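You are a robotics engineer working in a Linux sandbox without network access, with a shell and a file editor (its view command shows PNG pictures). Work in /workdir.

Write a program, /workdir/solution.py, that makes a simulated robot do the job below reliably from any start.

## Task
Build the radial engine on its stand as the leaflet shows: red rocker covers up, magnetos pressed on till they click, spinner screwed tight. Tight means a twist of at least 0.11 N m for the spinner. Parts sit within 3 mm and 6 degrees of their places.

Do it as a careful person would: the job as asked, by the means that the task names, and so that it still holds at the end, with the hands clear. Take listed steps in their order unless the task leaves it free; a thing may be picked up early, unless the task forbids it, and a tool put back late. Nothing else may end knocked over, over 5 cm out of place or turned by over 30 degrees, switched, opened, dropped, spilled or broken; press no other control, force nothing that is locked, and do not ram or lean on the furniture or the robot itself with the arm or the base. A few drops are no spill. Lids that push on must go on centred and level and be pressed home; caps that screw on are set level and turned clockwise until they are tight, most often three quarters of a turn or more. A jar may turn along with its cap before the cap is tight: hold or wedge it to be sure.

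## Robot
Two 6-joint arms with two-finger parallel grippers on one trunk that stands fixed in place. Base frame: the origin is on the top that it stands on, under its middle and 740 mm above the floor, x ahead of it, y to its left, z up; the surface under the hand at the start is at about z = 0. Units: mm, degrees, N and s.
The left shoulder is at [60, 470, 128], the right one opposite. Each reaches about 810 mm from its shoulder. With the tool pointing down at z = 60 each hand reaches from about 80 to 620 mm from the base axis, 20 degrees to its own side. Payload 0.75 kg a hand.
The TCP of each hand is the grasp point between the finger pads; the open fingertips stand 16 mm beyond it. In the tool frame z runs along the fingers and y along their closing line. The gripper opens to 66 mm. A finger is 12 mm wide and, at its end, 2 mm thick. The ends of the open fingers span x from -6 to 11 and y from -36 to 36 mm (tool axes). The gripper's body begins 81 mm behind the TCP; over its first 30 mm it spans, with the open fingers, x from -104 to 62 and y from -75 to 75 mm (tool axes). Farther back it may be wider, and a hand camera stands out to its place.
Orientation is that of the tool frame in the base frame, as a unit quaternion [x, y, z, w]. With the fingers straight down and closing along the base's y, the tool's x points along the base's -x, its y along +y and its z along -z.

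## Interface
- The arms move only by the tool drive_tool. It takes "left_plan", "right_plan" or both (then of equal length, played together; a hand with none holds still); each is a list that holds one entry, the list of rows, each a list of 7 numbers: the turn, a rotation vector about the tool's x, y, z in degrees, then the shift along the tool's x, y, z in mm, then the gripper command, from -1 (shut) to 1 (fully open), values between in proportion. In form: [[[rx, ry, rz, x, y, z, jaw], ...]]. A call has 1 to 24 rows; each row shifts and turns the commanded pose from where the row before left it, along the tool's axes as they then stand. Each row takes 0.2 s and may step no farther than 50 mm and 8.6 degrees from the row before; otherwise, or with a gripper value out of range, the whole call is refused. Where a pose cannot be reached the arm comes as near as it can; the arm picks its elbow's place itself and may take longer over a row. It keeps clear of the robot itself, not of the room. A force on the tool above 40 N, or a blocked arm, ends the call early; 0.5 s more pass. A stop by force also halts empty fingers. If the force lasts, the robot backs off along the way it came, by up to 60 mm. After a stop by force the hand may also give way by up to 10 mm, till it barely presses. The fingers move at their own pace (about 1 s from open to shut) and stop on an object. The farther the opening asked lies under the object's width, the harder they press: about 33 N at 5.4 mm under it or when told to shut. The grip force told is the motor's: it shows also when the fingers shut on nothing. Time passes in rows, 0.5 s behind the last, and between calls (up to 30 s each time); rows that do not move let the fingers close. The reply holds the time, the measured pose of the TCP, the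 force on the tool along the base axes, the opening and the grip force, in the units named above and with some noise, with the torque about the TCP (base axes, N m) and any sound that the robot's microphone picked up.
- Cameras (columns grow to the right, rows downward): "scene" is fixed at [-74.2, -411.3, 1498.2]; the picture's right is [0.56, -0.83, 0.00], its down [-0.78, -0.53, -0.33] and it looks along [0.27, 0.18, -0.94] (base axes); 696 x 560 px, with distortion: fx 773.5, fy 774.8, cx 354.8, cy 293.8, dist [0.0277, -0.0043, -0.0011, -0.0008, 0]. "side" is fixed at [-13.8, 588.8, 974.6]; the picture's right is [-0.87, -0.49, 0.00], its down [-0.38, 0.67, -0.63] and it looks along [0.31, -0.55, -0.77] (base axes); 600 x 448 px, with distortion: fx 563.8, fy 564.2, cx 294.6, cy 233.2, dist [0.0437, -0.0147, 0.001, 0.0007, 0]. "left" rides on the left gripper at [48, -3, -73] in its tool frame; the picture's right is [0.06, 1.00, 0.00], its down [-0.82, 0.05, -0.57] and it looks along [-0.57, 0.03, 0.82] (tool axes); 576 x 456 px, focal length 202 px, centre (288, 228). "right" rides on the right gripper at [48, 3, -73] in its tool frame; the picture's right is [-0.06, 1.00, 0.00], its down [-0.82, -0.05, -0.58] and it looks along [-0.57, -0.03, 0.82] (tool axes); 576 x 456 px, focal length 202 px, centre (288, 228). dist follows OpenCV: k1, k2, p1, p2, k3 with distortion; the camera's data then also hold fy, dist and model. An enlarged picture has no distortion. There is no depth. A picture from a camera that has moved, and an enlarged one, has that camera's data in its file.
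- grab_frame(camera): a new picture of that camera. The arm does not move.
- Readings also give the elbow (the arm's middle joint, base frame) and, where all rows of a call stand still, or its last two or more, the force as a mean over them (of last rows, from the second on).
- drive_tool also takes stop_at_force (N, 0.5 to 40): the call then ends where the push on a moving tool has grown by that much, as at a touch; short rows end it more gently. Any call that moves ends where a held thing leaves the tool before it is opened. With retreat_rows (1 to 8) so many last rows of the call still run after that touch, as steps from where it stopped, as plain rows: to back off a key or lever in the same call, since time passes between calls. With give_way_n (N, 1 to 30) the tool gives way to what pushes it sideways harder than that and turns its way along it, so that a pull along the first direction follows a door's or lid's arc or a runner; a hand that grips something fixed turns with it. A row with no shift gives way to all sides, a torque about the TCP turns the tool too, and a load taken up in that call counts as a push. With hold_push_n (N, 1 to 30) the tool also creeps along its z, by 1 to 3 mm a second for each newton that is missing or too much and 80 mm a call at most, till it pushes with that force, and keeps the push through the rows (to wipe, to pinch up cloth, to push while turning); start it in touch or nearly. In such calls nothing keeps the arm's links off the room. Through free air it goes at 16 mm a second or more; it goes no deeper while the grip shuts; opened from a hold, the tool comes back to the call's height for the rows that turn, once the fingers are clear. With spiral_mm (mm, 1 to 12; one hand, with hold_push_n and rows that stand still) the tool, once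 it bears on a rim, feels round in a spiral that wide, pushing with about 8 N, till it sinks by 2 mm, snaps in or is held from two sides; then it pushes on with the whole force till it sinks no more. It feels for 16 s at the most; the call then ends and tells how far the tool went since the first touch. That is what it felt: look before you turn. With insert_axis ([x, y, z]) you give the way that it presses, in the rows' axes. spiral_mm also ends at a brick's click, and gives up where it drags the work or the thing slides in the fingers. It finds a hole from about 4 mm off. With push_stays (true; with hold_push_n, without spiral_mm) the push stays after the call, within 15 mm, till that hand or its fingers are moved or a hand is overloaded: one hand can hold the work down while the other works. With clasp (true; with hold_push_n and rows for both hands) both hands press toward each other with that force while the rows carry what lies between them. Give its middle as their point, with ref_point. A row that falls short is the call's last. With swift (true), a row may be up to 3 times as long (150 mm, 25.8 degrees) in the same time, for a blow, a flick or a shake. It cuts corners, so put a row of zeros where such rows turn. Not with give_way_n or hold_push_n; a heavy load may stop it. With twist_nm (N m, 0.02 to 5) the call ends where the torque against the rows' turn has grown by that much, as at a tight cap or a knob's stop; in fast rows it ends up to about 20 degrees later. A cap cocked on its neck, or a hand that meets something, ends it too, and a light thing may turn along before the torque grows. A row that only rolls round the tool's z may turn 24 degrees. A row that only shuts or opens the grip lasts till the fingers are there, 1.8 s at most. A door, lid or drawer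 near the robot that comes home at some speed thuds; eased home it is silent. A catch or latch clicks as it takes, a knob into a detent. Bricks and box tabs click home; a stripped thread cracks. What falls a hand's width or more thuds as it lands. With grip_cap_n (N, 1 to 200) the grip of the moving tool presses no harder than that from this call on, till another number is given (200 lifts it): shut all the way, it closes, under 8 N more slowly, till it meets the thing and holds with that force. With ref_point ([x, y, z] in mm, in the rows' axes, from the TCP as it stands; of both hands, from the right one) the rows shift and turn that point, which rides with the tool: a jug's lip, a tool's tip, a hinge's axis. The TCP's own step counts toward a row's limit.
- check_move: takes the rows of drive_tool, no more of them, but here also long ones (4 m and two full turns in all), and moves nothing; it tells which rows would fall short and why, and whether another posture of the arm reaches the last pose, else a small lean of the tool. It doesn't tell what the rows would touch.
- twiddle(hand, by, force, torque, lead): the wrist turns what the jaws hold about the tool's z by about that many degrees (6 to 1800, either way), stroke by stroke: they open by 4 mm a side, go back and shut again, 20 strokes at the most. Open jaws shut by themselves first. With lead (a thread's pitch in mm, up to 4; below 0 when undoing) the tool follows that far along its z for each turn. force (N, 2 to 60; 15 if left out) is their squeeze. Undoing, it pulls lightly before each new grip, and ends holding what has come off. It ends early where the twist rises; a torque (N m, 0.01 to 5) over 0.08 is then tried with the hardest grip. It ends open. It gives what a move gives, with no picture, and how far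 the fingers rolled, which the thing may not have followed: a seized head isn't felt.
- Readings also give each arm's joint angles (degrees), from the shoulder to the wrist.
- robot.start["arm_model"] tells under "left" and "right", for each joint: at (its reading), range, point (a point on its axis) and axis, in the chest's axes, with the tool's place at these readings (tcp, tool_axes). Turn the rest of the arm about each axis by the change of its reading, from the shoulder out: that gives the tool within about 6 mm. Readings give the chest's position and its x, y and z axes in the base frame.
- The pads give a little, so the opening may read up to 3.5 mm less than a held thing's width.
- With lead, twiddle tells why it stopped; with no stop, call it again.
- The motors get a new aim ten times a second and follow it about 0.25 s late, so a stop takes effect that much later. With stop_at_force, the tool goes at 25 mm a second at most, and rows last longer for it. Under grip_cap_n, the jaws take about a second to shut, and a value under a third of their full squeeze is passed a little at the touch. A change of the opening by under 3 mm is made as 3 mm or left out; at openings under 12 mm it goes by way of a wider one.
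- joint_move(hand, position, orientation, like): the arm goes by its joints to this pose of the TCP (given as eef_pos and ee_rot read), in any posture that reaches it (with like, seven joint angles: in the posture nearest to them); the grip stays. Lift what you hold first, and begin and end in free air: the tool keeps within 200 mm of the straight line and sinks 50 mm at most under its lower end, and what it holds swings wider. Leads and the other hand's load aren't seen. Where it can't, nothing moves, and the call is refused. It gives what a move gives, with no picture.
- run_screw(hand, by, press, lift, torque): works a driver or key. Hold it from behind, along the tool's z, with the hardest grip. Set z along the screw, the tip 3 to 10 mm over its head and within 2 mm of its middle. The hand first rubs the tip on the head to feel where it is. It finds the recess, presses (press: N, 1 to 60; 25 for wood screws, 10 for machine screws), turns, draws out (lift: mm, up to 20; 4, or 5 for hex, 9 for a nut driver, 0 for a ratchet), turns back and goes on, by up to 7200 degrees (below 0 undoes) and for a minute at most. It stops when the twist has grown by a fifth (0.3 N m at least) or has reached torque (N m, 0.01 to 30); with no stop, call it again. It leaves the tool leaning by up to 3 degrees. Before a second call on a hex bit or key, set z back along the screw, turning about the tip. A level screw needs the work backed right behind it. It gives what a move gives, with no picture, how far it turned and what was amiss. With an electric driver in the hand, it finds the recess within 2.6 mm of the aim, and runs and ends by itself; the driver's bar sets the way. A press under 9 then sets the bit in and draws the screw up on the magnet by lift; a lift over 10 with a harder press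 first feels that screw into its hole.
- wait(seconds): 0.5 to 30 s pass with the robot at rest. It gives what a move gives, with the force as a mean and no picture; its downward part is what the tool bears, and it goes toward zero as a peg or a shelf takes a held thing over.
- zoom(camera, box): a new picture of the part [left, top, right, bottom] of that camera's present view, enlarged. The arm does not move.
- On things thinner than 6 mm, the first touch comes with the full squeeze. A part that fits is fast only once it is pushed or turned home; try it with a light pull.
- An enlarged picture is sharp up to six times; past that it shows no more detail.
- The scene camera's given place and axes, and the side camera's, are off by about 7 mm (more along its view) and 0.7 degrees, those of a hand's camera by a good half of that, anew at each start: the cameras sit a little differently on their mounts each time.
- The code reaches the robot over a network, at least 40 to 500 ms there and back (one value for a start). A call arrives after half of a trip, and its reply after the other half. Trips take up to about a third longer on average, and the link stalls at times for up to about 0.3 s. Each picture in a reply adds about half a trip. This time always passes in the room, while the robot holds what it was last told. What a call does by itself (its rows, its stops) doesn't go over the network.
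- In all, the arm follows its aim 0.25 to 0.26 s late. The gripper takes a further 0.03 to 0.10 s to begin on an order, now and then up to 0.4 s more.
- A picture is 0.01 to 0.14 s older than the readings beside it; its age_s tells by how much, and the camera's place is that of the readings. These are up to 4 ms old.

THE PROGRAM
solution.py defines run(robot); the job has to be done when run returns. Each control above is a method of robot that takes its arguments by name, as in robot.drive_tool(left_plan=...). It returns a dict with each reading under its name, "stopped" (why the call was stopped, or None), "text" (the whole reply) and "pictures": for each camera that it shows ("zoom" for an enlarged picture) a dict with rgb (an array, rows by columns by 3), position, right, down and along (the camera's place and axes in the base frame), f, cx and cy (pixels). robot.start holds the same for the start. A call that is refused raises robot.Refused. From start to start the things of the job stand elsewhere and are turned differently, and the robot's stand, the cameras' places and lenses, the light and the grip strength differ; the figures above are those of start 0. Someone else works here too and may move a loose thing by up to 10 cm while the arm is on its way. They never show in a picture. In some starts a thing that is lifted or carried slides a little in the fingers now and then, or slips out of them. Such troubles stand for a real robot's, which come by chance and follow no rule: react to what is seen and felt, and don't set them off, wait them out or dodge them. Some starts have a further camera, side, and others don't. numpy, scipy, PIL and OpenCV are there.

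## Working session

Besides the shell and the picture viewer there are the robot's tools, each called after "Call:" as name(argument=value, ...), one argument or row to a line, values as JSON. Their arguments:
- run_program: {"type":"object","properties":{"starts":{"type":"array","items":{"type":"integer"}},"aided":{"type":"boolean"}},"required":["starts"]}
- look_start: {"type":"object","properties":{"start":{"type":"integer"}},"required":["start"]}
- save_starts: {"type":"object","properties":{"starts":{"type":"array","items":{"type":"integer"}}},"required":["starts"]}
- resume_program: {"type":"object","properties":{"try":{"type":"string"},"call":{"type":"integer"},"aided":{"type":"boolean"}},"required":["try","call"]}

Start 0 reads:
t: 0.0
left_eef_pos: [395.4, 469.4, 202.9]
left_ee_rot: [0.0, 1.0, 0.001, -0.007]
left_ft_force: [0.1, -0.3, -0.1]
left_wrist_torque: [0.0, 0.01, -0.01]
left_grip_width: 65.9
left_finger_force: 0.1
left_joint angles: [0.1, -3.8, 0.0, 99.2, -0.1, 85.4, 0.1]
left_elbow: [100.2, 470.1, 430.8]
right_eef_pos: [312.1, -278.3, 336.2]
right_ee_rot: [-0.002, 1.0, -0.005, -0.005]
right_ft_force: [0.5, 0.3, -0.1]
right_wrist_torque: [0.0, -0.03, -0.01]
right_grip_width: 65.9
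right_finger_force: 0.0
right_joint angles: [37.3, -4.0, 0.0, 73.6, -0.1, 111.2, 37.1]
right_elbow: [90.8, -447.2, 431.0]
chest position: [-0.1, 0.0, 128.1]
chest axes: [[1.0, -0.0002, 0.0], [0.0002, 1.0, 0.0], [0.0, 0.0, 1.0]]
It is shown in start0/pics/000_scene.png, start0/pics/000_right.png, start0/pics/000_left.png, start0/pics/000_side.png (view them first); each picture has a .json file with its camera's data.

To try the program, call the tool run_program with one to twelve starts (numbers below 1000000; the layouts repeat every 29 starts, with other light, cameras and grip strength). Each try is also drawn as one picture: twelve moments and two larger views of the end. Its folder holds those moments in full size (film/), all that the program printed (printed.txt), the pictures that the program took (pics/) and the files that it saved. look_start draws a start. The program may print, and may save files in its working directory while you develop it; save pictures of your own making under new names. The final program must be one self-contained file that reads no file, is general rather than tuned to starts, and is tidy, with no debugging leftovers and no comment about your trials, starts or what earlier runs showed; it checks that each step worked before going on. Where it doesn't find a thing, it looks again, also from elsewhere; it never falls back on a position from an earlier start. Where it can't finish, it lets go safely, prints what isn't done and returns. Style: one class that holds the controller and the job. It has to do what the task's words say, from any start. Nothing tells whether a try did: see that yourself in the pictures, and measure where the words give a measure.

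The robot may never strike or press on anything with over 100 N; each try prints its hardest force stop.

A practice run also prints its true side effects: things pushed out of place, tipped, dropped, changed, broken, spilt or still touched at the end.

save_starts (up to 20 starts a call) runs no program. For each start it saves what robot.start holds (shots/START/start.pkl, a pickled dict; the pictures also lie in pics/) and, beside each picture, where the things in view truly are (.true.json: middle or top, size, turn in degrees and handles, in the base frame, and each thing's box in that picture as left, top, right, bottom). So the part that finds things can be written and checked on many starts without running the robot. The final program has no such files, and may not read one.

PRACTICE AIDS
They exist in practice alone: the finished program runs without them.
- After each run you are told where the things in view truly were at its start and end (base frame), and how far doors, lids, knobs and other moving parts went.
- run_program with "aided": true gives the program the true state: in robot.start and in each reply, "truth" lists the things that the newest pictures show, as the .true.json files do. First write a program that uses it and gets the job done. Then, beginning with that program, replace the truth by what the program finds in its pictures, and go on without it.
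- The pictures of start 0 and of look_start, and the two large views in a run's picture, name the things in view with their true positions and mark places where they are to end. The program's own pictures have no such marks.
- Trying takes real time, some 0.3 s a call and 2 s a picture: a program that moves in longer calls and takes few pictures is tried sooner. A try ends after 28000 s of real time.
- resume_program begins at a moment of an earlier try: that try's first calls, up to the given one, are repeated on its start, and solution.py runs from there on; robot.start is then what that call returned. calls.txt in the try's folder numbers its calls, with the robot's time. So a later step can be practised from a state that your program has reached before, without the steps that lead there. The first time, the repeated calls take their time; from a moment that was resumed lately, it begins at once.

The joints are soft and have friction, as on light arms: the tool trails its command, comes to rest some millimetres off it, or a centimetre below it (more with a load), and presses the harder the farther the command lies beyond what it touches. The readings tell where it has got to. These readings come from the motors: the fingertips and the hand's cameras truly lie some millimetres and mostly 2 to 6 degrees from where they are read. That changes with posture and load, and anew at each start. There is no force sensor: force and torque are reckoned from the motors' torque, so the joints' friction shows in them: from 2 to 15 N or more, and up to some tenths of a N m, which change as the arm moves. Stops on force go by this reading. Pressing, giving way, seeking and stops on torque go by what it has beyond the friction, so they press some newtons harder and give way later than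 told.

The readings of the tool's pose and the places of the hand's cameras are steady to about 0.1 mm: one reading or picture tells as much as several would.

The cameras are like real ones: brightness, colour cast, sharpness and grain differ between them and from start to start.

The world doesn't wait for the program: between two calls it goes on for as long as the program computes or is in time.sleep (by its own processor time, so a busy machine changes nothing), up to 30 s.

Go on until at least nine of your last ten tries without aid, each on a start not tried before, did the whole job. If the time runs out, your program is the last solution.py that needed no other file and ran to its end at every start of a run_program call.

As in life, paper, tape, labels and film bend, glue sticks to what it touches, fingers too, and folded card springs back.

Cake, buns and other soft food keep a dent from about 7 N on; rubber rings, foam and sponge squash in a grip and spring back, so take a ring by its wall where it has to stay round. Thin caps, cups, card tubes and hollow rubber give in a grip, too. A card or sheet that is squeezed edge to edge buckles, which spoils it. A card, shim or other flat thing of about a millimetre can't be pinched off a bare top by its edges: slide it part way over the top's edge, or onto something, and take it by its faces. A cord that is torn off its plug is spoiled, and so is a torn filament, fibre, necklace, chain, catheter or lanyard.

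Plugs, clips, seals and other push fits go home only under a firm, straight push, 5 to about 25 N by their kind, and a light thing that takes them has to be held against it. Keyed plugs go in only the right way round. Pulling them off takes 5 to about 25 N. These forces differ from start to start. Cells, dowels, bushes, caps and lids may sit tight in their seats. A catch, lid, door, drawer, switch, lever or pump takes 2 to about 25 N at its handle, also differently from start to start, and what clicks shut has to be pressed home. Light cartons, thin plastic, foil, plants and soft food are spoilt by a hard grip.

```bash
cd /workdir; ls -laR . | head -50; cat start0/pics/*.json; nproc; free -g; python3 -V
```

```text
.:
total 16
drwxr-xr-x  4 agent agent 4096 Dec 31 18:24 .
drwxr-xr-x 22 root  root  4096 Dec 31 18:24 ..
drwxr-xr-x  2 agent agent 4096 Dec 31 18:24 pics
drwxr-xr-x  3 agent agent 4096 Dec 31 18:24 start0

./pics:
total 8
drwxr-xr-x 2 agent agent 4096 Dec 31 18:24 .
drwxr-xr-x 4 agent agent 4096 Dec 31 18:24 ..

./start0:
total 12
drwxr-xr-x 3 agent agent 4096 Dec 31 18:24 .
drwxr-xr-x 4 agent agent 4096 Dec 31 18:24 ..
drwxr-xr-x 2 agent agent 4096 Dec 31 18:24 pics

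./start0/pics:
total 1704
drwxr-xr-x 2 agent agent   4096 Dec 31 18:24 .
drwxr-xr-x 3 agent agent   4096 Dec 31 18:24 ..
-rw-r--r-- 1 agent agent    194 Jan  1  1970 000_left.json
-rw-r--r-- 1 agent agent 383996 Jan  1  1970 000_left.png
-rw-r--r-- 1 agent agent    197 Jan  1  1970 000_right.json
-rw-r--r-- 1 agent agent 324733 Jan  1  1970 000_right.png
-rw-r--r-- 1 agent agent    275 Jan  1  1970 000_scene.json
-rw-r--r-- 1 agent agent 573194 Jan  1  1970 000_scene.png
-rw-r--r-- 1 agent agent    272 Jan  1  1970 000_side.json
-rw-r--r-- 1 agent agent 432164 Jan  1  1970 000_side.png
{"position": [348.2, 467.0, 276.0], "right": [-0.0583, 0.9983, 0.0022], "down": [0.8245, 0.047, 0.5638], "along": [0.5628, 0.0347, -0.8259], "f": 202.3, "cx": 288.0, "cy": 228.0, "age_s": 0.023}{"position": [265.7, -275.9, 408.8], "right": [0.058, 0.9982, -0.0105], "down": [0.8222, -0.0419, 0.5677], "along": [0.5662, -0.0416, -0.8231], "f": 202.3, "cx": 288.0, "cy": 228.0, "age_s": 0.023}{"position": [-74.2, -411.3, 1498.2], "right": [0.5631, -0.8264, 0.0], "down": [-0.7807, -0.532, -0.3279], "along": [0.271, 0.1847, -0.9447], "f": 773.5, "cx": 354.8, "cy": 293.8, "fy": 774.8, "dist": [0.0277, -0.0043, -0.0011, -0.0008, 0], "model": "radial", "age_s": 0.025}{"position": [-13.8, 588.8, 974.6], "right": [-0.8694, -0.494, 0.0], "down": [-0.3823, 0.6728, -0.6334], "along": [0.3129, -0.5507, -0.7738], "f": 563.8, "cx": 294.6, "cy": 233.2, "fy": 564.2, "dist": [0.0437, -0.0147, 0.001, 0.0007, 0], "model": "radial", "age_s": 0.032}2
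               total        used        free      shared  buff/cache   available
Mem:               3           0           3           0           0           3
Swap:              0           0           0
Python 3.13.15
```

View /workdir/start0/pics/000_scene.png

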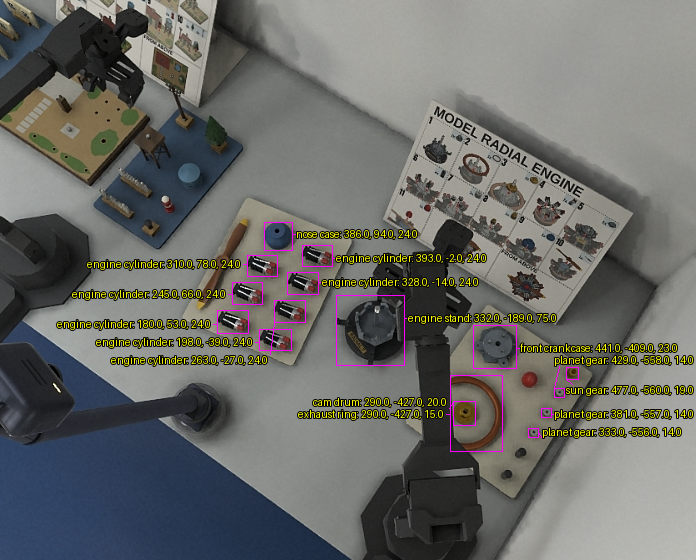

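View /workdir/start0/pics/000_side.png

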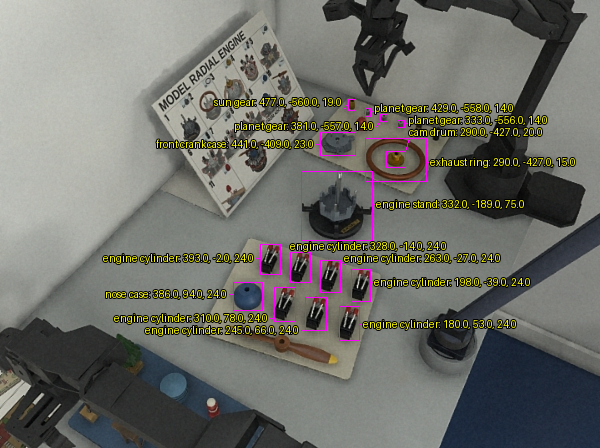

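View /workdir/start0/pics/000_right.png

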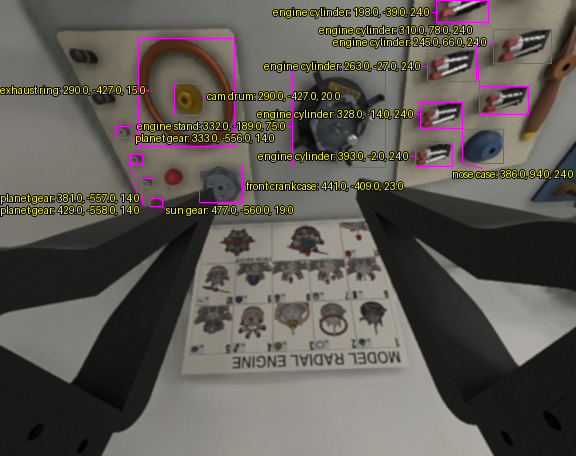

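View /workdir/start0/pics/000_left.png

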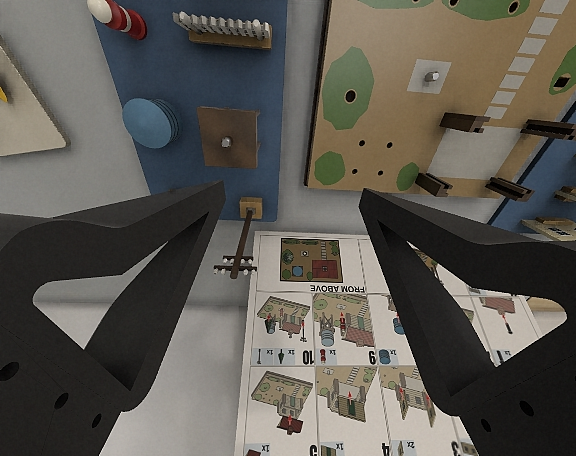

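Call:
save_starts(
  starts=[0,1,2,3,4,5,6,7,8,9,10,11,12,13,14,15,16,17,18,19],
)

```text
shots/0: start.pkl, pics/000_scene.true.json, pics/000_right.true.json, pics/000_left.true.json, pics/000_side.true.json
shots/1: start.pkl, pics/000_scene.true.json, pics/000_right.true.json, pics/000_left.true.json, pics/000_side.true.json
shots/2: start.pkl, pics/000_scene.true.json, pics/000_right.true.json, pics/000_left.true.json, pics/000_side.true.json
shots/3: start.pkl, pics/000_scene.true.json, pics/000_right.true.json, pics/000_left.true.json, pics/000_side.true.json
shots/4: start.pkl, pics/000_scene.true.json, pics/000_right.true.json, pics/000_left.true.json, pics/000_side.true.json
shots/5: start.pkl, pics/000_scene.true.json, pics/000_right.true.json, pics/000_left.true.json, pics/000_side.true.json
shots/6: start.pkl, pics/000_scene.true.json, pics/000_right.true.json, pics/000_left.true.json, pics/000_side.true.json
shots/7: start.pkl, pics/000_scene.true.json, pics/000_right.true.json, pics/000_left.true.json, pics/000_side.true.json
shots/8: start.pkl, pics/000_scene.true.json, pics/000_right.true.json, pics/000_left.true.json, pics/000_side.true.json
shots/9: start.pkl, pics/000_scene.true.json, pics/000_right.true.json, pics/000_left.true.json, pics/000_side.true.json
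shots/10: start.pkl, pics/000_scene.true.json, pics/000_right.true.json, pics/000_left.true.json, pics/000_side.true.json
shots/11: start.pkl, pics/000_scene.true.json, pics/000_right.true.json, pics/000_left.true.json, pics/000_side.true.json
shots/12: start.pkl, pics/000_scene.true.json, pics/000_right.true.json, pics/000_left.true.json, pics/000_side.true.json
shots/13: start.pkl, pics/000_scene.true.json, pics/000_right.true.json, pics/000_left.true.json, pics/000_side.true.json
shots/14: start.pkl, pics/000_scene.true.json, pics/000_right.true.json, pics/000_left.true.json, pics/000_side.true.json
shots/15: start.pkl, pics/000_scene.true.json, pics/000_right.true.json, pics/000_left.true.json, pics/000_side.true.json
shots/16: start.pkl, pics/000_scene.true.json, pics/000_right.true.json, pics/000_left.true.json, pics/000_side.true.json
shots/17: start.pkl, pics/000_scene.true.json, pics/000_right.true.json, pics/000_left.true.json, pics/000_side.true.json
shots/18: start.pkl, pics/000_scene.true.json, pics/000_right.true.json, pics/000_left.true.json, pics/000_side.true.json
shots/19: start.pkl, pics/000_scene.true.json, pics/000_right.true.json, pics/000_left.true.json, pics/000_side.true.json
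```

Call:
save_starts(
  starts=[20,21,22,23,24,25,26,27,28],
)

```text
shots/20: start.pkl, pics/000_scene.true.json, pics/000_right.true.json, pics/000_left.true.json, pics/000_side.true.json
shots/21: start.pkl, pics/000_scene.true.json, pics/000_right.true.json, pics/000_left.true.json, pics/000_side.true.json
shots/22: start.pkl, pics/000_scene.true.json, pics/000_right.true.json, pics/000_left.true.json, pics/000_side.true.json
shots/23: start.pkl, pics/000_scene.true.json, pics/000_right.true.json, pics/000_left.true.json, pics/000_side.true.json
shots/24: start.pkl, pics/000_scene.true.json, pics/000_right.true.json, pics/000_left.true.json, pics/000_side.true.json
shots/25: start.pkl, pics/000_scene.true.json, pics/000_right.true.json, pics/000_left.true.json, pics/000_side.true.json
shots/26: start.pkl, pics/000_scene.true.json, pics/000_right.true.json, pics/000_left.true.json, pics/000_side.true.json
shots/27: start.pkl, pics/000_scene.true.json, pics/000_right.true.json, pics/000_left.true.json, pics/000_side.true.json
shots/28: start.pkl, pics/000_scene.true.json, pics/000_right.true.json, pics/000_left.true.json, pics/000_side.true.json
```

```bash
cd /workdir; cat > solution.py <<'E'
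import pickle
def run(robot):
    print(robot.start.keys())
    print(robot.start['text'])
    print(robot.start['arm_model'])
    print(robot.start.get('truth'))
    print(dir(robot))
    r=robot.zoom(camera='scene', box=[380,90,640,320])
    print(r['text'], r.keys())
    for b in ([400,110,500,210],[470,130,570,230],[530,170,630,270],[380,170,480,270],[470,220,570,320],[320,280,420,380],[430,310,600,490],[190,190,360,370]):
        r=robot.zoom(camera='scene', box=b)
    for b in ([140,0,320,230],[290,160,390,260],[300,80,460,200],[210,230,390,380]):
        r=robot.zoom(camera='side', box=b)
    for b in ([180,210,410,380],[190,220,300,300],[290,220,400,300],[180,290,300,370],[290,290,410,370]):
        r=robot.zoom(camera='right', box=b)
E
```

```text
(no output)
```

Call:
run_program(
  starts=[0],
  aided=true,
)

```text
start 0: the program ran to its end; ended at 1 s after 18 calls; force stops 0; side effects: none; picture: runs/003_start0/film.png
truly, at the start (base frame, mm): engine stand middle [332.0, -189.0, 75.0], turned -109.0 degrees; exhaust ring middle [290.0, -427.0, 15.0], turned -91.0 degrees; cam drum middle [290.0, -427.0, 20.0], turned -91.0 degrees; engine cylinder middle [198.0, -39.0, 24.0], turned -79.0 degrees; engine cylinder middle [180.0, 53.0, 24.0], turned -79.0 degrees; engine cylinder middle [263.0, -27.0, 24.0], turned -79.0 degrees; engine cylinder middle [245.0, 66.0, 24.0], turned -79.0 degrees; engine cylinder middle [328.0, -14.0, 24.0], turned -79.0 degrees; engine cylinder middle [310.0, 78.0, 24.0], turned -79.0 degrees; engine cylinder middle [393.0, -2.0, 24.0], turned -79.0 degrees; front crankcase middle [441.0, -409.0, 23.0], turned -91.0 degrees; planet gear middle [333.0, -556.0, 14.0], turned -91.0 degrees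; planet gear middle [381.0, -557.0, 14.0], turned -91.0 degrees; planet gear middle [429.0, -558.0, 14.0], turned -91.0 degrees; sun gear middle [477.0, -560.0, 19.0], turned -91.0 degrees; nose case middle [386.0, 94.0, 24.0], turned -79.0 degrees
truly, at the end (base frame, mm): engine stand middle [332.0, -189.0, 75.0], turned -109.0 degrees; exhaust ring middle [290.0, -427.0, 15.0], turned -91.0 degrees; cam drum middle [290.0, -427.0, 20.0], turned -91.0 degrees; engine cylinder middle [198.0, -39.0, 24.0], turned -79.0 degrees; engine cylinder middle [180.0, 53.0, 24.0], turned -79.0 degrees; engine cylinder middle [263.0, -27.0, 24.0], turned -79.0 degrees; engine cylinder middle [245.0, 66.0, 24.0], turned -79.0 degrees; engine cylinder middle [328.0, -14.0, 24.0], turned -79.0 degrees; engine cylinder middle [310.0, 78.0, 24.0], turned -79.0 degrees; engine cylinder middle [393.0, -2.0, 24.0], turned -79.0 degrees; front crankcase middle [441.0, -409.0, 23.0], turned -91.0 degrees; planet gear middle [333.0, -556.0, 14.0], turned -91.0 degrees; planet gear middle [381.0, -557.0, 14.0], turned -91.0 degrees; planet gear middle [429.0, -558.0, 14.0], turned -91.0 degrees; sun gear middle [477.0, -560.0, 19.0], turned -91.0 degrees; nose case middle [386.0, 94.0, 24.0], turned -79.0 degrees
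23.0], 'yaw': -91.0, 'tilt': 0, 'foot_top_z': [8.0, 31.0]}, {'name': 'engine cylinder', 'centre': [198.0, -39.0, 24.0], 'size': [59.0, 28.0, 31.0], 'yaw': -79.0, 'tilt': 0, 'foot_top_z': [8.0, 39.0]}, {'name': 'engine cylinder', 'centre': [180.0, 53.0, 24.0], 'size': [59.0, 28.0, 31.0], 'yaw': -79.0, 'tilt': 0, 'foot_top_z': [8.0, 39.0]}, {'name': 'engine cylinder', 'centre': [263.0, -27.0, 24.0], 'size': [59.0, 28.0, 31.0], 'yaw': -79.0, 'tilt': 0, 'foot_top_z': [8.0, 39.0]}, {'name': 'engine cylinder', 'centre': [245.0, 66.0, 24.0], 'size': [59.0, 28.0, 31.0], 'yaw': -79.0, 'tilt': 0, 'foot_top_z': [8.0, 39.0]}, {'name': 'engine cylinder', 'centre': [328.0, -14.0, 24.0], 'size': [59.0, 28.0, 31.0], 'yaw': -79.0, 'tilt': 0, 'foot_top_z': [8.0, 39.0]}, {'name': 'engine cylinder', 'centre': [310.0, 78.0, 24.0], 'size': [59.0, 28.0, 31.0], 'yaw': -79.0, 'tilt': 0, 'foot_top_z': [8.0, 39.0]}, {'name': 'engine cylinder', 'centre': [393.0, -2.0, 24.0], 'size': [59.0, 28.0, 31.0], 'yaw': -79.0, 'tilt': 0, 'foot_top_z': [8.0, 39.0]}, {'name': 'front crankcase', 'centre': [441.0, -409.0, 23.0], 'size': [82.0, 80.0, 30.0], 'yaw': -91.0, 'tilt': 0, 'foot_top_z': [8.0, 38.0]}, {'name': 'planet gear', 'centre': [333.0, -556.0, 14.0], 'size': [16.0, 16.0, 12.0], 'yaw': -91.0, 'tilt': 0, 'foot_top_z': [8.0, 20.0]}, {'name': 'planet gear', 'centre': [381.0, -557.0, 14.0], 'size': [16.0, 16.0, 12.0], 'yaw': -91.0, 'tilt': 0, 'foot_top_z': [8.0, 20.0]}, {'name': 'planet gear', 'centre': [429.0, -558.0, 14.0], 'size': [16.0, 16.0, 12.0], 'yaw': -91.0, 'tilt': 0, 'foot_top_z': [8.0, 20.0]}, {'name': 'sun gear', 'centre': [477.0, -560.0, 19.0], 'size': [19.0, 19.0, 22.0], 'yaw': -91.0, 'tilt': 0, 'foot_top_z': [8.0, 30.0]}, {'name': 'nose case', 'centre': [386.0, 94.0, 24.0], 'size': [58.0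, 58.0, 32.0], 'yaw': -79.0, 'tilt': 0, 'foot_top_z': [8.0, 40.0]}]
['Refused', '__class__', '__copy__', '__deepcopy__', '__delattr__', '__dict__', '__dir__', '__doc__', '__eq__', '__firstlineno__', '__format__', '__ge__', '__getattr__', '__getattribute__', '__getstate__', '__gt__', '__hash__', '__init__', '__init_subclass__', '__le__', '__lt__', '__module__', '__ne__', '__new__', '__reduce__', '__reduce_ex__', '__repr__', '__setattr__', '__sizeof__', '__static_attributes__', '__str__', '__subclasshook__', '__weakref__', '_answer', '_n', 'start']
2.45 times; it has an f, cx and cy of its own dict_keys(['stopped', 'text', '2.45 times; it has an f, cx and cy of its own', 'truth', 'pictures'])
```

```bash
cd /workdir; ls -R runs | head -80; cat runs/003_start0/printed.txt; cat runs/003_start0/calls.txt; cat shots/0/pics/000_scene.true.json
```

```text
runs:
003_start0

runs/003_start0:
calls.txt
film
film.png
pics
printed.txt
solution.py

runs/003_start0/film:
00_0s.png
01_0s.png
02_0s.png
03_0s.png
04_0s.png
05_0s.png
06_1s.png
07_1s.png
08_1s.png
09_1s.png
10_1s.png
11_1s.png

runs/003_start0/pics:
000_left.json
000_left.png
000_right.json
000_right.png
000_scene.json
000_scene.png
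000_side.json
000_side.png
001_zoom.json
001_zoom.png
002_zoom.json
002_zoom.png
003_zoom.json
003_zoom.png
004_zoom.json
004_zoom.png
005_zoom.json
005_zoom.png
006_zoom.json
006_zoom.png
007_zoom.json
007_zoom.png
008_zoom.json
008_zoom.png
009_zoom.json
009_zoom.png
010_zoom.json
010_zoom.png
011_zoom.json
011_zoom.png
012_zoom.json
012_zoom.png
013_zoom.json
013_zoom.png
014_zoom.json
014_zoom.png
015_zoom.json
015_zoom.png
016_zoom.json
016_zoom.png
017_zoom.json
017_zoom.png
018_zoom.json
018_zoom.png
dict_keys(['stopped', 'text', 't', 'left_eef_pos', 'left_ee_rot', 'left_ft_force', 'left_wrist_torque', 'left_grip_width', 'left_finger_force', 'left_joint angles', 'left_elbow', 'right_eef_pos', 'right_ee_rot', 'right_ft_force', 'right_wrist_torque', 'right_grip_width', 'right_finger_force', 'right_joint angles', 'right_elbow', 'chest position', 'chest axes', 'truth', 'pictures', 'arm_model'])
t: 0.0
left_eef_pos: [395.4, 469.4, 202.9]
left_ee_rot: [0.0, 1.0, 0.001, -0.007]
left_ft_force: [0.1, -0.3, -0.1]
left_wrist_torque: [0.0, 0.01, -0.01]
left_grip_width: 65.9
left_finger_force: 0.1
left_joint angles: [0.1, -3.8, 0.0, 99.2, -0.1, 85.4, 0.1]
left_elbow: [100.2, 470.1, 430.8]
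right_eef_pos: [312.1, -278.3, 336.2]
right_ee_rot: [-0.002, 1.0, -0.005, -0.005]
right_ft_force: [0.5, 0.3, -0.1]
right_wrist_torque: [0.0, -0.03, -0.01]
right_grip_width: 65.9
right_finger_force: 0.0
right_joint angles: [37.3, -4.0, 0.0, 73.6, -0.1, 111.2, 37.1]
right_elbow: [90.8, -447.2, 431.0]
chest position: [-0.1, 0.0, 128.1]
chest axes: [[1.0, -0.0002, 0.0], [0.0002, 1.0, 0.0], [0.0, 0.0, 1.0]]
{'left': {'at': [0.14, -3.78, 0.0, 99.23, -0.11, 85.42, 0.09], 'range': [[-175.0, 175.0], [-104.0, 70.0], [0.0, 0.0], [2.0, 178.0], [-175.0, 175.0], [-105.0, 126.0], [-175.0, 175.0]], 'point': [[60.0, 470.0, -48.0], [60.0, 470.0, 0.0], [60.0, 470.0, 0.0], [99.6, 469.9, 303.3], [298.7, 469.4, 284.3], [398.3, 469.2, 274.8], [396.7, 469.4, 170.1]], 'axis': [[0.0, 0.0, -1.0], [0.0024, 1.0, 0.0], [0.0, 0.0, 0.0], [0.0024, 1.0, 0.0], [-0.9955, 0.0024, 0.0951], [0.0026, 1.0, 0.0018], [0.0152, -0.0019, 0.9999]], 'slides': [False, False, False, False, False, False, False], 'tcp': [395.3, 469.6, 75.1], 'tool_axes': [[-0.9999, 0.0002, 0.0144], [0.0003, 1.0, 0.0019], [-0.0144, 0.0019, -0.9999]]}, 'right': {'at': [37.3, -3.96, 0.0, 73.6, -0.08, 111.19, 37.05], 'range': [[-175.0, 175.0], [-104.0, 70.0], [0.0, 0.0], [2.0, 178.0], [-175.0, 175.0], [-105.0, 126.0], [-175.0, 175.0]], 'point': [[60.0, -470.0, -48.0], [60.0, -470.0, 0.0], [60.0, -470.0, 0.0], [90.8, -446.6, 303.4], [239.9, -332.9, 373.0], [314.5, -276.1, 407.8], [313.4, -277.1, 303.1]], 'axis': [[0.0, 0.0, 1.0], [-0.6059, 0.7955, 0.0], [0.0, 0.0, 0.0], [-0.6059, 0.7955, 0.0], [0.7458, 0.5681, 0.3479], [-0.6056, 0.7958, -0.0013], [-0.0107, -0.0097, -0.9999]], 'slides': [False, False, False, False, False, False, False], 'tcp': [312.5, -278.1, 208.1], 'tool_axes': [[-0.9999, -0.003, 0.0099], [-0.0031, 0.9999, -0.0097], [-0.0099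, -0.0097, -0.9999]]}}
[{'name': 'engine stand', 'centre': [332.0, -189.0, 75.0], 'size': [124.0, 124.0, 150.0], 'yaw': -109.0, 'tilt': 0, 'foot_top_z': [0.0, 150.0]}, {'name': 'exhaust ring', 'centre': [290.0, -427.0, 15.0], 'size': [146.0, 146.0, 14.0], 'yaw': -91.0, 'tilt': 0, 'foot_top_z': [8.0, 22.0]}, {'name': 'cam drum', 'centre': [290.0, -427.0, 20.0], 'size': [44.0, 44.0, 23.0], 'yaw': -91.0, 'tilt': 0, 'foot_top_z': [8.0, 31.0]}, {'name': 'engine cylinder', 'centre': [198.0, -39.0, 24.0], 'size': [59.0, 28.0, 31.0], 'yaw': -79.0, 'tilt': 0, 'foot_top_z': [8.0, 39.0]}, {'name': 'engine cylinder', 'centre': [180.0, 53.0, 24.0], 'size': [59.0, 28.0, 31.0], 'yaw': -79.0, 'tilt': 0, 'foot_top_z': [8.0, 39.0]}, {'name': 'engine cylinder', 'centre': [263.0, -27.0, 24.0], 'size': [59.0, 28.0, 31.0], 'yaw': -79.0, 'tilt': 0, 'foot_top_z': [8.0, 39.0]}, {'name': 'engine cylinder', 'centre': [245.0, 66.0, 24.0], 'size': [59.0, 28.0, 31.0], 'yaw': -79.0, 'tilt': 0, 'foot_top_z': [8.0, 39.0]}, {'name': 'engine cylinder', 'centre': [328.0, -14.0, 24.0], 'size': [59.0, 28.0, 31.0], 'yaw': -79.0, 'tilt': 0, 'foot_top_z': [8.0, 39.0]}, {'name': 'engine cylinder', 'centre': [310.0, 78.0, 24.0], 'size': [59.0, 28.0, 31.0], 'yaw': -79.0, 'tilt': 0, 'foot_top_z': [8.0, 39.0]}, {'name': 'engine cylinder', 'centre': [393.0, -2.0, 24.0], 'size': [59.0, 28.0, 31.0], 'yaw': -79.0, 'tilt': 0, 'foot_top_z': [8.0, 39.0]}, {'name': 'front crankcase', 'centre': [441.0, -409.0, 23.0], 'size': [82.0, 80.0, 30.0], 'yaw': -91.0, 'tilt': 0, 'foot_top_z': [8.0, 38.0]}, {'name': 'planet gear', 'centre': [333.0, -556.0, 14.0], 'size': [16.0, 16.0, 12.0], 'yaw': -91.0, 'tilt': 0, 'foot_top_z': [8.0, 20.0]}, {'name': 'planet gear', 'centre': [381.0, -557.0, 14.0], 'size': [16.0, 16.0, 12.0], 'yaw': -91.0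, 'tilt': 0, 'foot_top_z': [8.0, 20.0]}, {'name': 'planet gear', 'centre': [429.0, -558.0, 14.0], 'size': [16.0, 16.0, 12.0], 'yaw': -91.0, 'tilt': 0, 'foot_top_z': [8.0, 20.0]}, {'name': 'sun gear', 'centre': [477.0, -560.0, 19.0], 'size': [19.0, 19.0, 22.0], 'yaw': -91.0, 'tilt': 0, 'foot_top_z': [8.0, 30.0]}, {'name': 'nose case', 'centre': [386.0, 94.0, 24.0], 'size': [58.0, 58.0, 32.0], 'yaw': -79.0, 'tilt': 0, 'foot_top_z': [8.0, 40.0]}]
['Refused', '__class__', '__copy__', '__deepcopy__', '__delattr__', '__dict__', '__dir__', '__doc__', '__eq__', '__firstlineno__', '__format__', '__ge__', '__getattr__', '__getattribute__', '__getstate__', '__gt__', '__hash__', '__init__', '__init_subclass__', '__le__', '__lt__', '__module__', '__ne__', '__new__', '__reduce__', '__reduce_ex__', '__repr__', '__setattr__', '__sizeof__', '__static_attributes__', '__str__', '__subclasshook__', '__weakref__', '_answer', '_n', 'start']
2.45 times; it has an f, cx and cy of its own dict_keys(['stopped', 'text', '2.45 times; it has an f, cx and cy of its own', 'truth', 'pictures'])
1 0.1 s zoom
2 0.2 s zoom
3 0.2 s zoom
4 0.3 s zoom
5 0.4 s zoom
6 0.5 s zoom
7 0.5 s zoom
8 0.6 s zoom
9 0.7 s zoom
10 0.8 s zoom
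11 0.8 s zoom
12 0.9 s zoom
13 1.0 s zoom
14 1.0 s zoom
15 1.1 s zoom
16 1.2 s zoom
17 1.3 s zoom
18 1.3 s zoom
{"time_s": 0.0, "things": [{"name": "engine stand", "centre": [332.0, -189.0, 75.0], "size": [124.0, 124.0, 150.0], "yaw": -109.0, "tilt": 0, "foot_top_z": [0.0, 150.0], "box": [336, 295, 404, 365]}, {"name": "exhaust ring", "centre": [290.0, -427.0, 15.0], "size": [146.0, 146.0, 14.0], "yaw": -91.0, "tilt": 0, "foot_top_z": [8.0, 22.0], "box": [450, 375, 502, 451]}, {"name": "cam drum", "centre": [290.0, -427.0, 20.0], "size": [44.0, 44.0, 23.0], "yaw": -91.0, "tilt": 0, "foot_top_z": [8.0, 31.0], "box": [453, 401, 475, 425]}, {"name": "engine cylinder", "centre": [198.0, -39.0, 24.0], "size": [59.0, 28.0, 31.0], "yaw": -79.0, "tilt": 0, "foot_top_z": [8.0, 39.0], "box": [259, 329, 291, 350]}, {"name": "engine cylinder", "centre": [180.0, 53.0, 24.0], "size": [59.0, 28.0, 31.0], "yaw": -79.0, "tilt": 0, "foot_top_z": [8.0, 39.0], "box": [217, 310, 248, 333]}, {"name": "engine cylinder", "centre": [263.0, -27.0, 24.0], "size": [59.0, 28.0, 31.0], "yaw": -79.0, "tilt": 0, "foot_top_z": [8.0, 39.0], "box": [274, 300, 305, 322]}, {"name": "engine cylinder", "centre": [245.0, 66.0, 24.0], "size": [59.0, 28.0, 31.0], "yaw": -79.0, "tilt": 0, "foot_top_z": [8.0, 39.0], "box": [232, 282, 262, 304]}, {"name": "engine cylinder", "centre": [328.0, -14.0, 24.0], "size": [59.0, 28.0, 31.0], "yaw": -79.0, "tilt": 0, "foot_top_z": [8.0, 39.0], "box": [287, 272, 318, 294]}, {"name": "engine cylinder", "centre": [310.0, 78.0, 24.0], "size": [59.0, 28.0, 31.0], "yaw": -79.0, "tilt": 0, "foot_top_z": [8.0, 39.0], "box": [247, 255, 277, 276]}, {"name": "engine cylinder", "centre": [393.0, -2.0, 24.0], "size": [59.0, 28.0, 31.0], "yaw": -79.0, "tilt": 0, "foot_top_z": [8.0, 39.0],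 "box": [302, 245, 332, 266]}, {"name": "front crankcase", "centre": [441.0, -409.0, 23.0], "size": [82.0, 80.0, 30.0], "yaw": -91.0, "tilt": 0, "foot_top_z": [8.0, 38.0], "box": [473, 325, 516, 368]}, {"name": "planet gear", "centre": [333.0, -556.0, 14.0], "size": [16.0, 16.0, 12.0], "yaw": -91.0, "tilt": 0, "foot_top_z": [8.0, 20.0], "box": [528, 428, 538, 437]}, {"name": "planet gear", "centre": [381.0, -557.0, 14.0], "size": [16.0, 16.0, 12.0], "yaw": -91.0, "tilt": 0, "foot_top_z": [8.0, 20.0], "box": [541, 408, 551, 417]}, {"name": "planet gear", "centre": [429.0, -558.0, 14.0], "size": [16.0, 16.0, 12.0], "yaw": -91.0, "tilt": 0, "foot_top_z": [8.0, 20.0], "box": [554, 388, 564, 397]}, {"name": "sun gear", "centre": [477.0, -560.0, 19.0], "size": [19.0, 19.0, 22.0], "yaw": -91.0, "tilt": 0, "foot_top_z": [8.0, 30.0], "box": [566, 367, 578, 379]}, {"name": "nose case", "centre": [386.0, 94.0, 24.0], "size": [58.0, 58.0, 32.0], "yaw": -79.0, "tilt": 0, "foot_top_z": [8.0, 40.0], "box": [264, 222, 292, 250]}]}
```

View /workdir/runs/003_start0/pics/001_zoom.png

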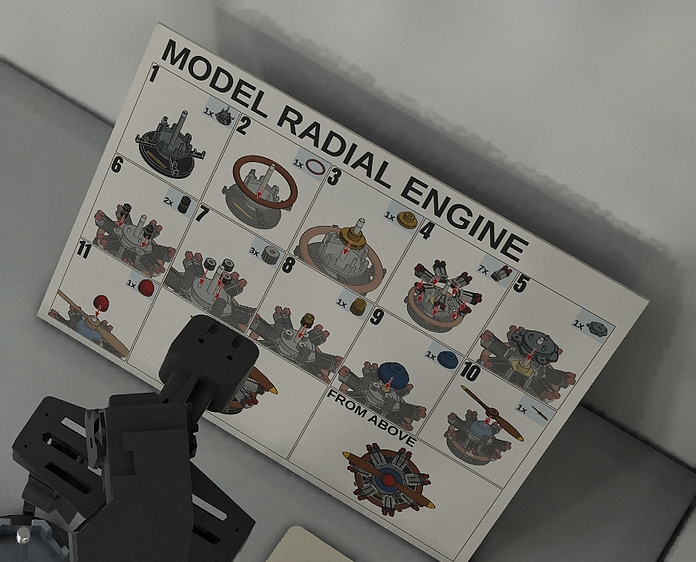

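View /workdir/runs/003_start0/pics/002_zoom.png

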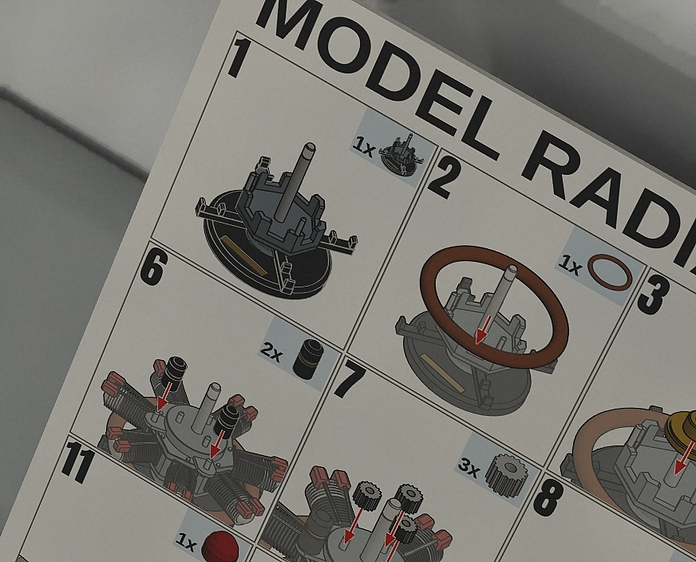

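View /workdir/runs/003_start0/pics/014_zoom.png

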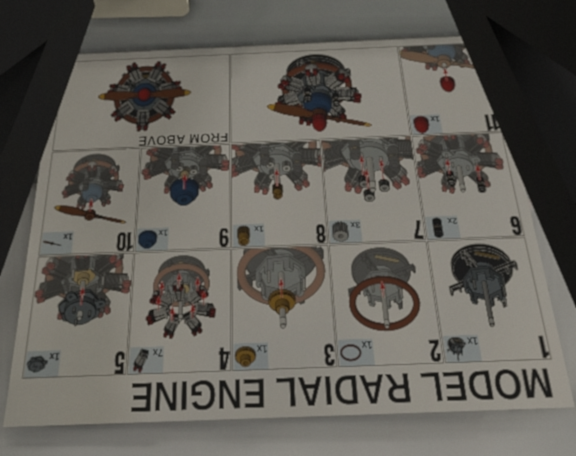

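View /workdir/runs/003_start0/pics/011_zoom.png

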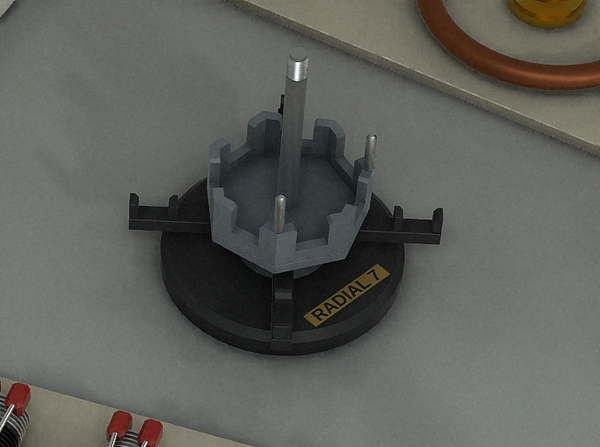

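```bash
cd /workdir; cat > mont.py <<'E'
import sys
from PIL import Image, ImageDraw
def mont(files,out,cols,scale=1.0,labels=None):
    ims=[Image.open(f).convert('RGB') if isinstance(f,str) else f for f in files]
    w=int(max(i.width for i in ims)*scale);h=int(max(i.height for i in ims)*scale)
    rows=(len(ims)+cols-1)//cols
    M=Image.new('RGB',(w*cols,h*rows))
    for k,i in enumerate(ims):
        i=i.resize((int(i.width*scale),int(i.height*scale)),Image.LANCZOS)
        d=ImageDraw.Draw(i); d.text((3,3),str(labels[k]) if labels else (files[k][-24:] if isinstance(files[k],str) else str(k)),fill=(255,255,0))
        M.paste(i,((k%cols)*w,(k//cols)*h))
    M.save(out)
if __name__=='__main__':
    mont(sys.argv[4:],sys.argv[1],int(sys.argv[2]),float(sys.argv[3]))
E
mkdir -p v; python3 mont.py v/a.png 3 0.8 shots/{1,2,3,4,5,6}/pics/000_scene.png; python3 mont.py v/b.png 2 1 runs/003_start0/pics/{003,004,005,006}_zoom.png;  python3 mont.py v/c.png 2 1 runs/003_start0/pics/{007,008,009,012}_zoom.png; ls shots/*/pics | grep -c side.png
```

```text
29
```

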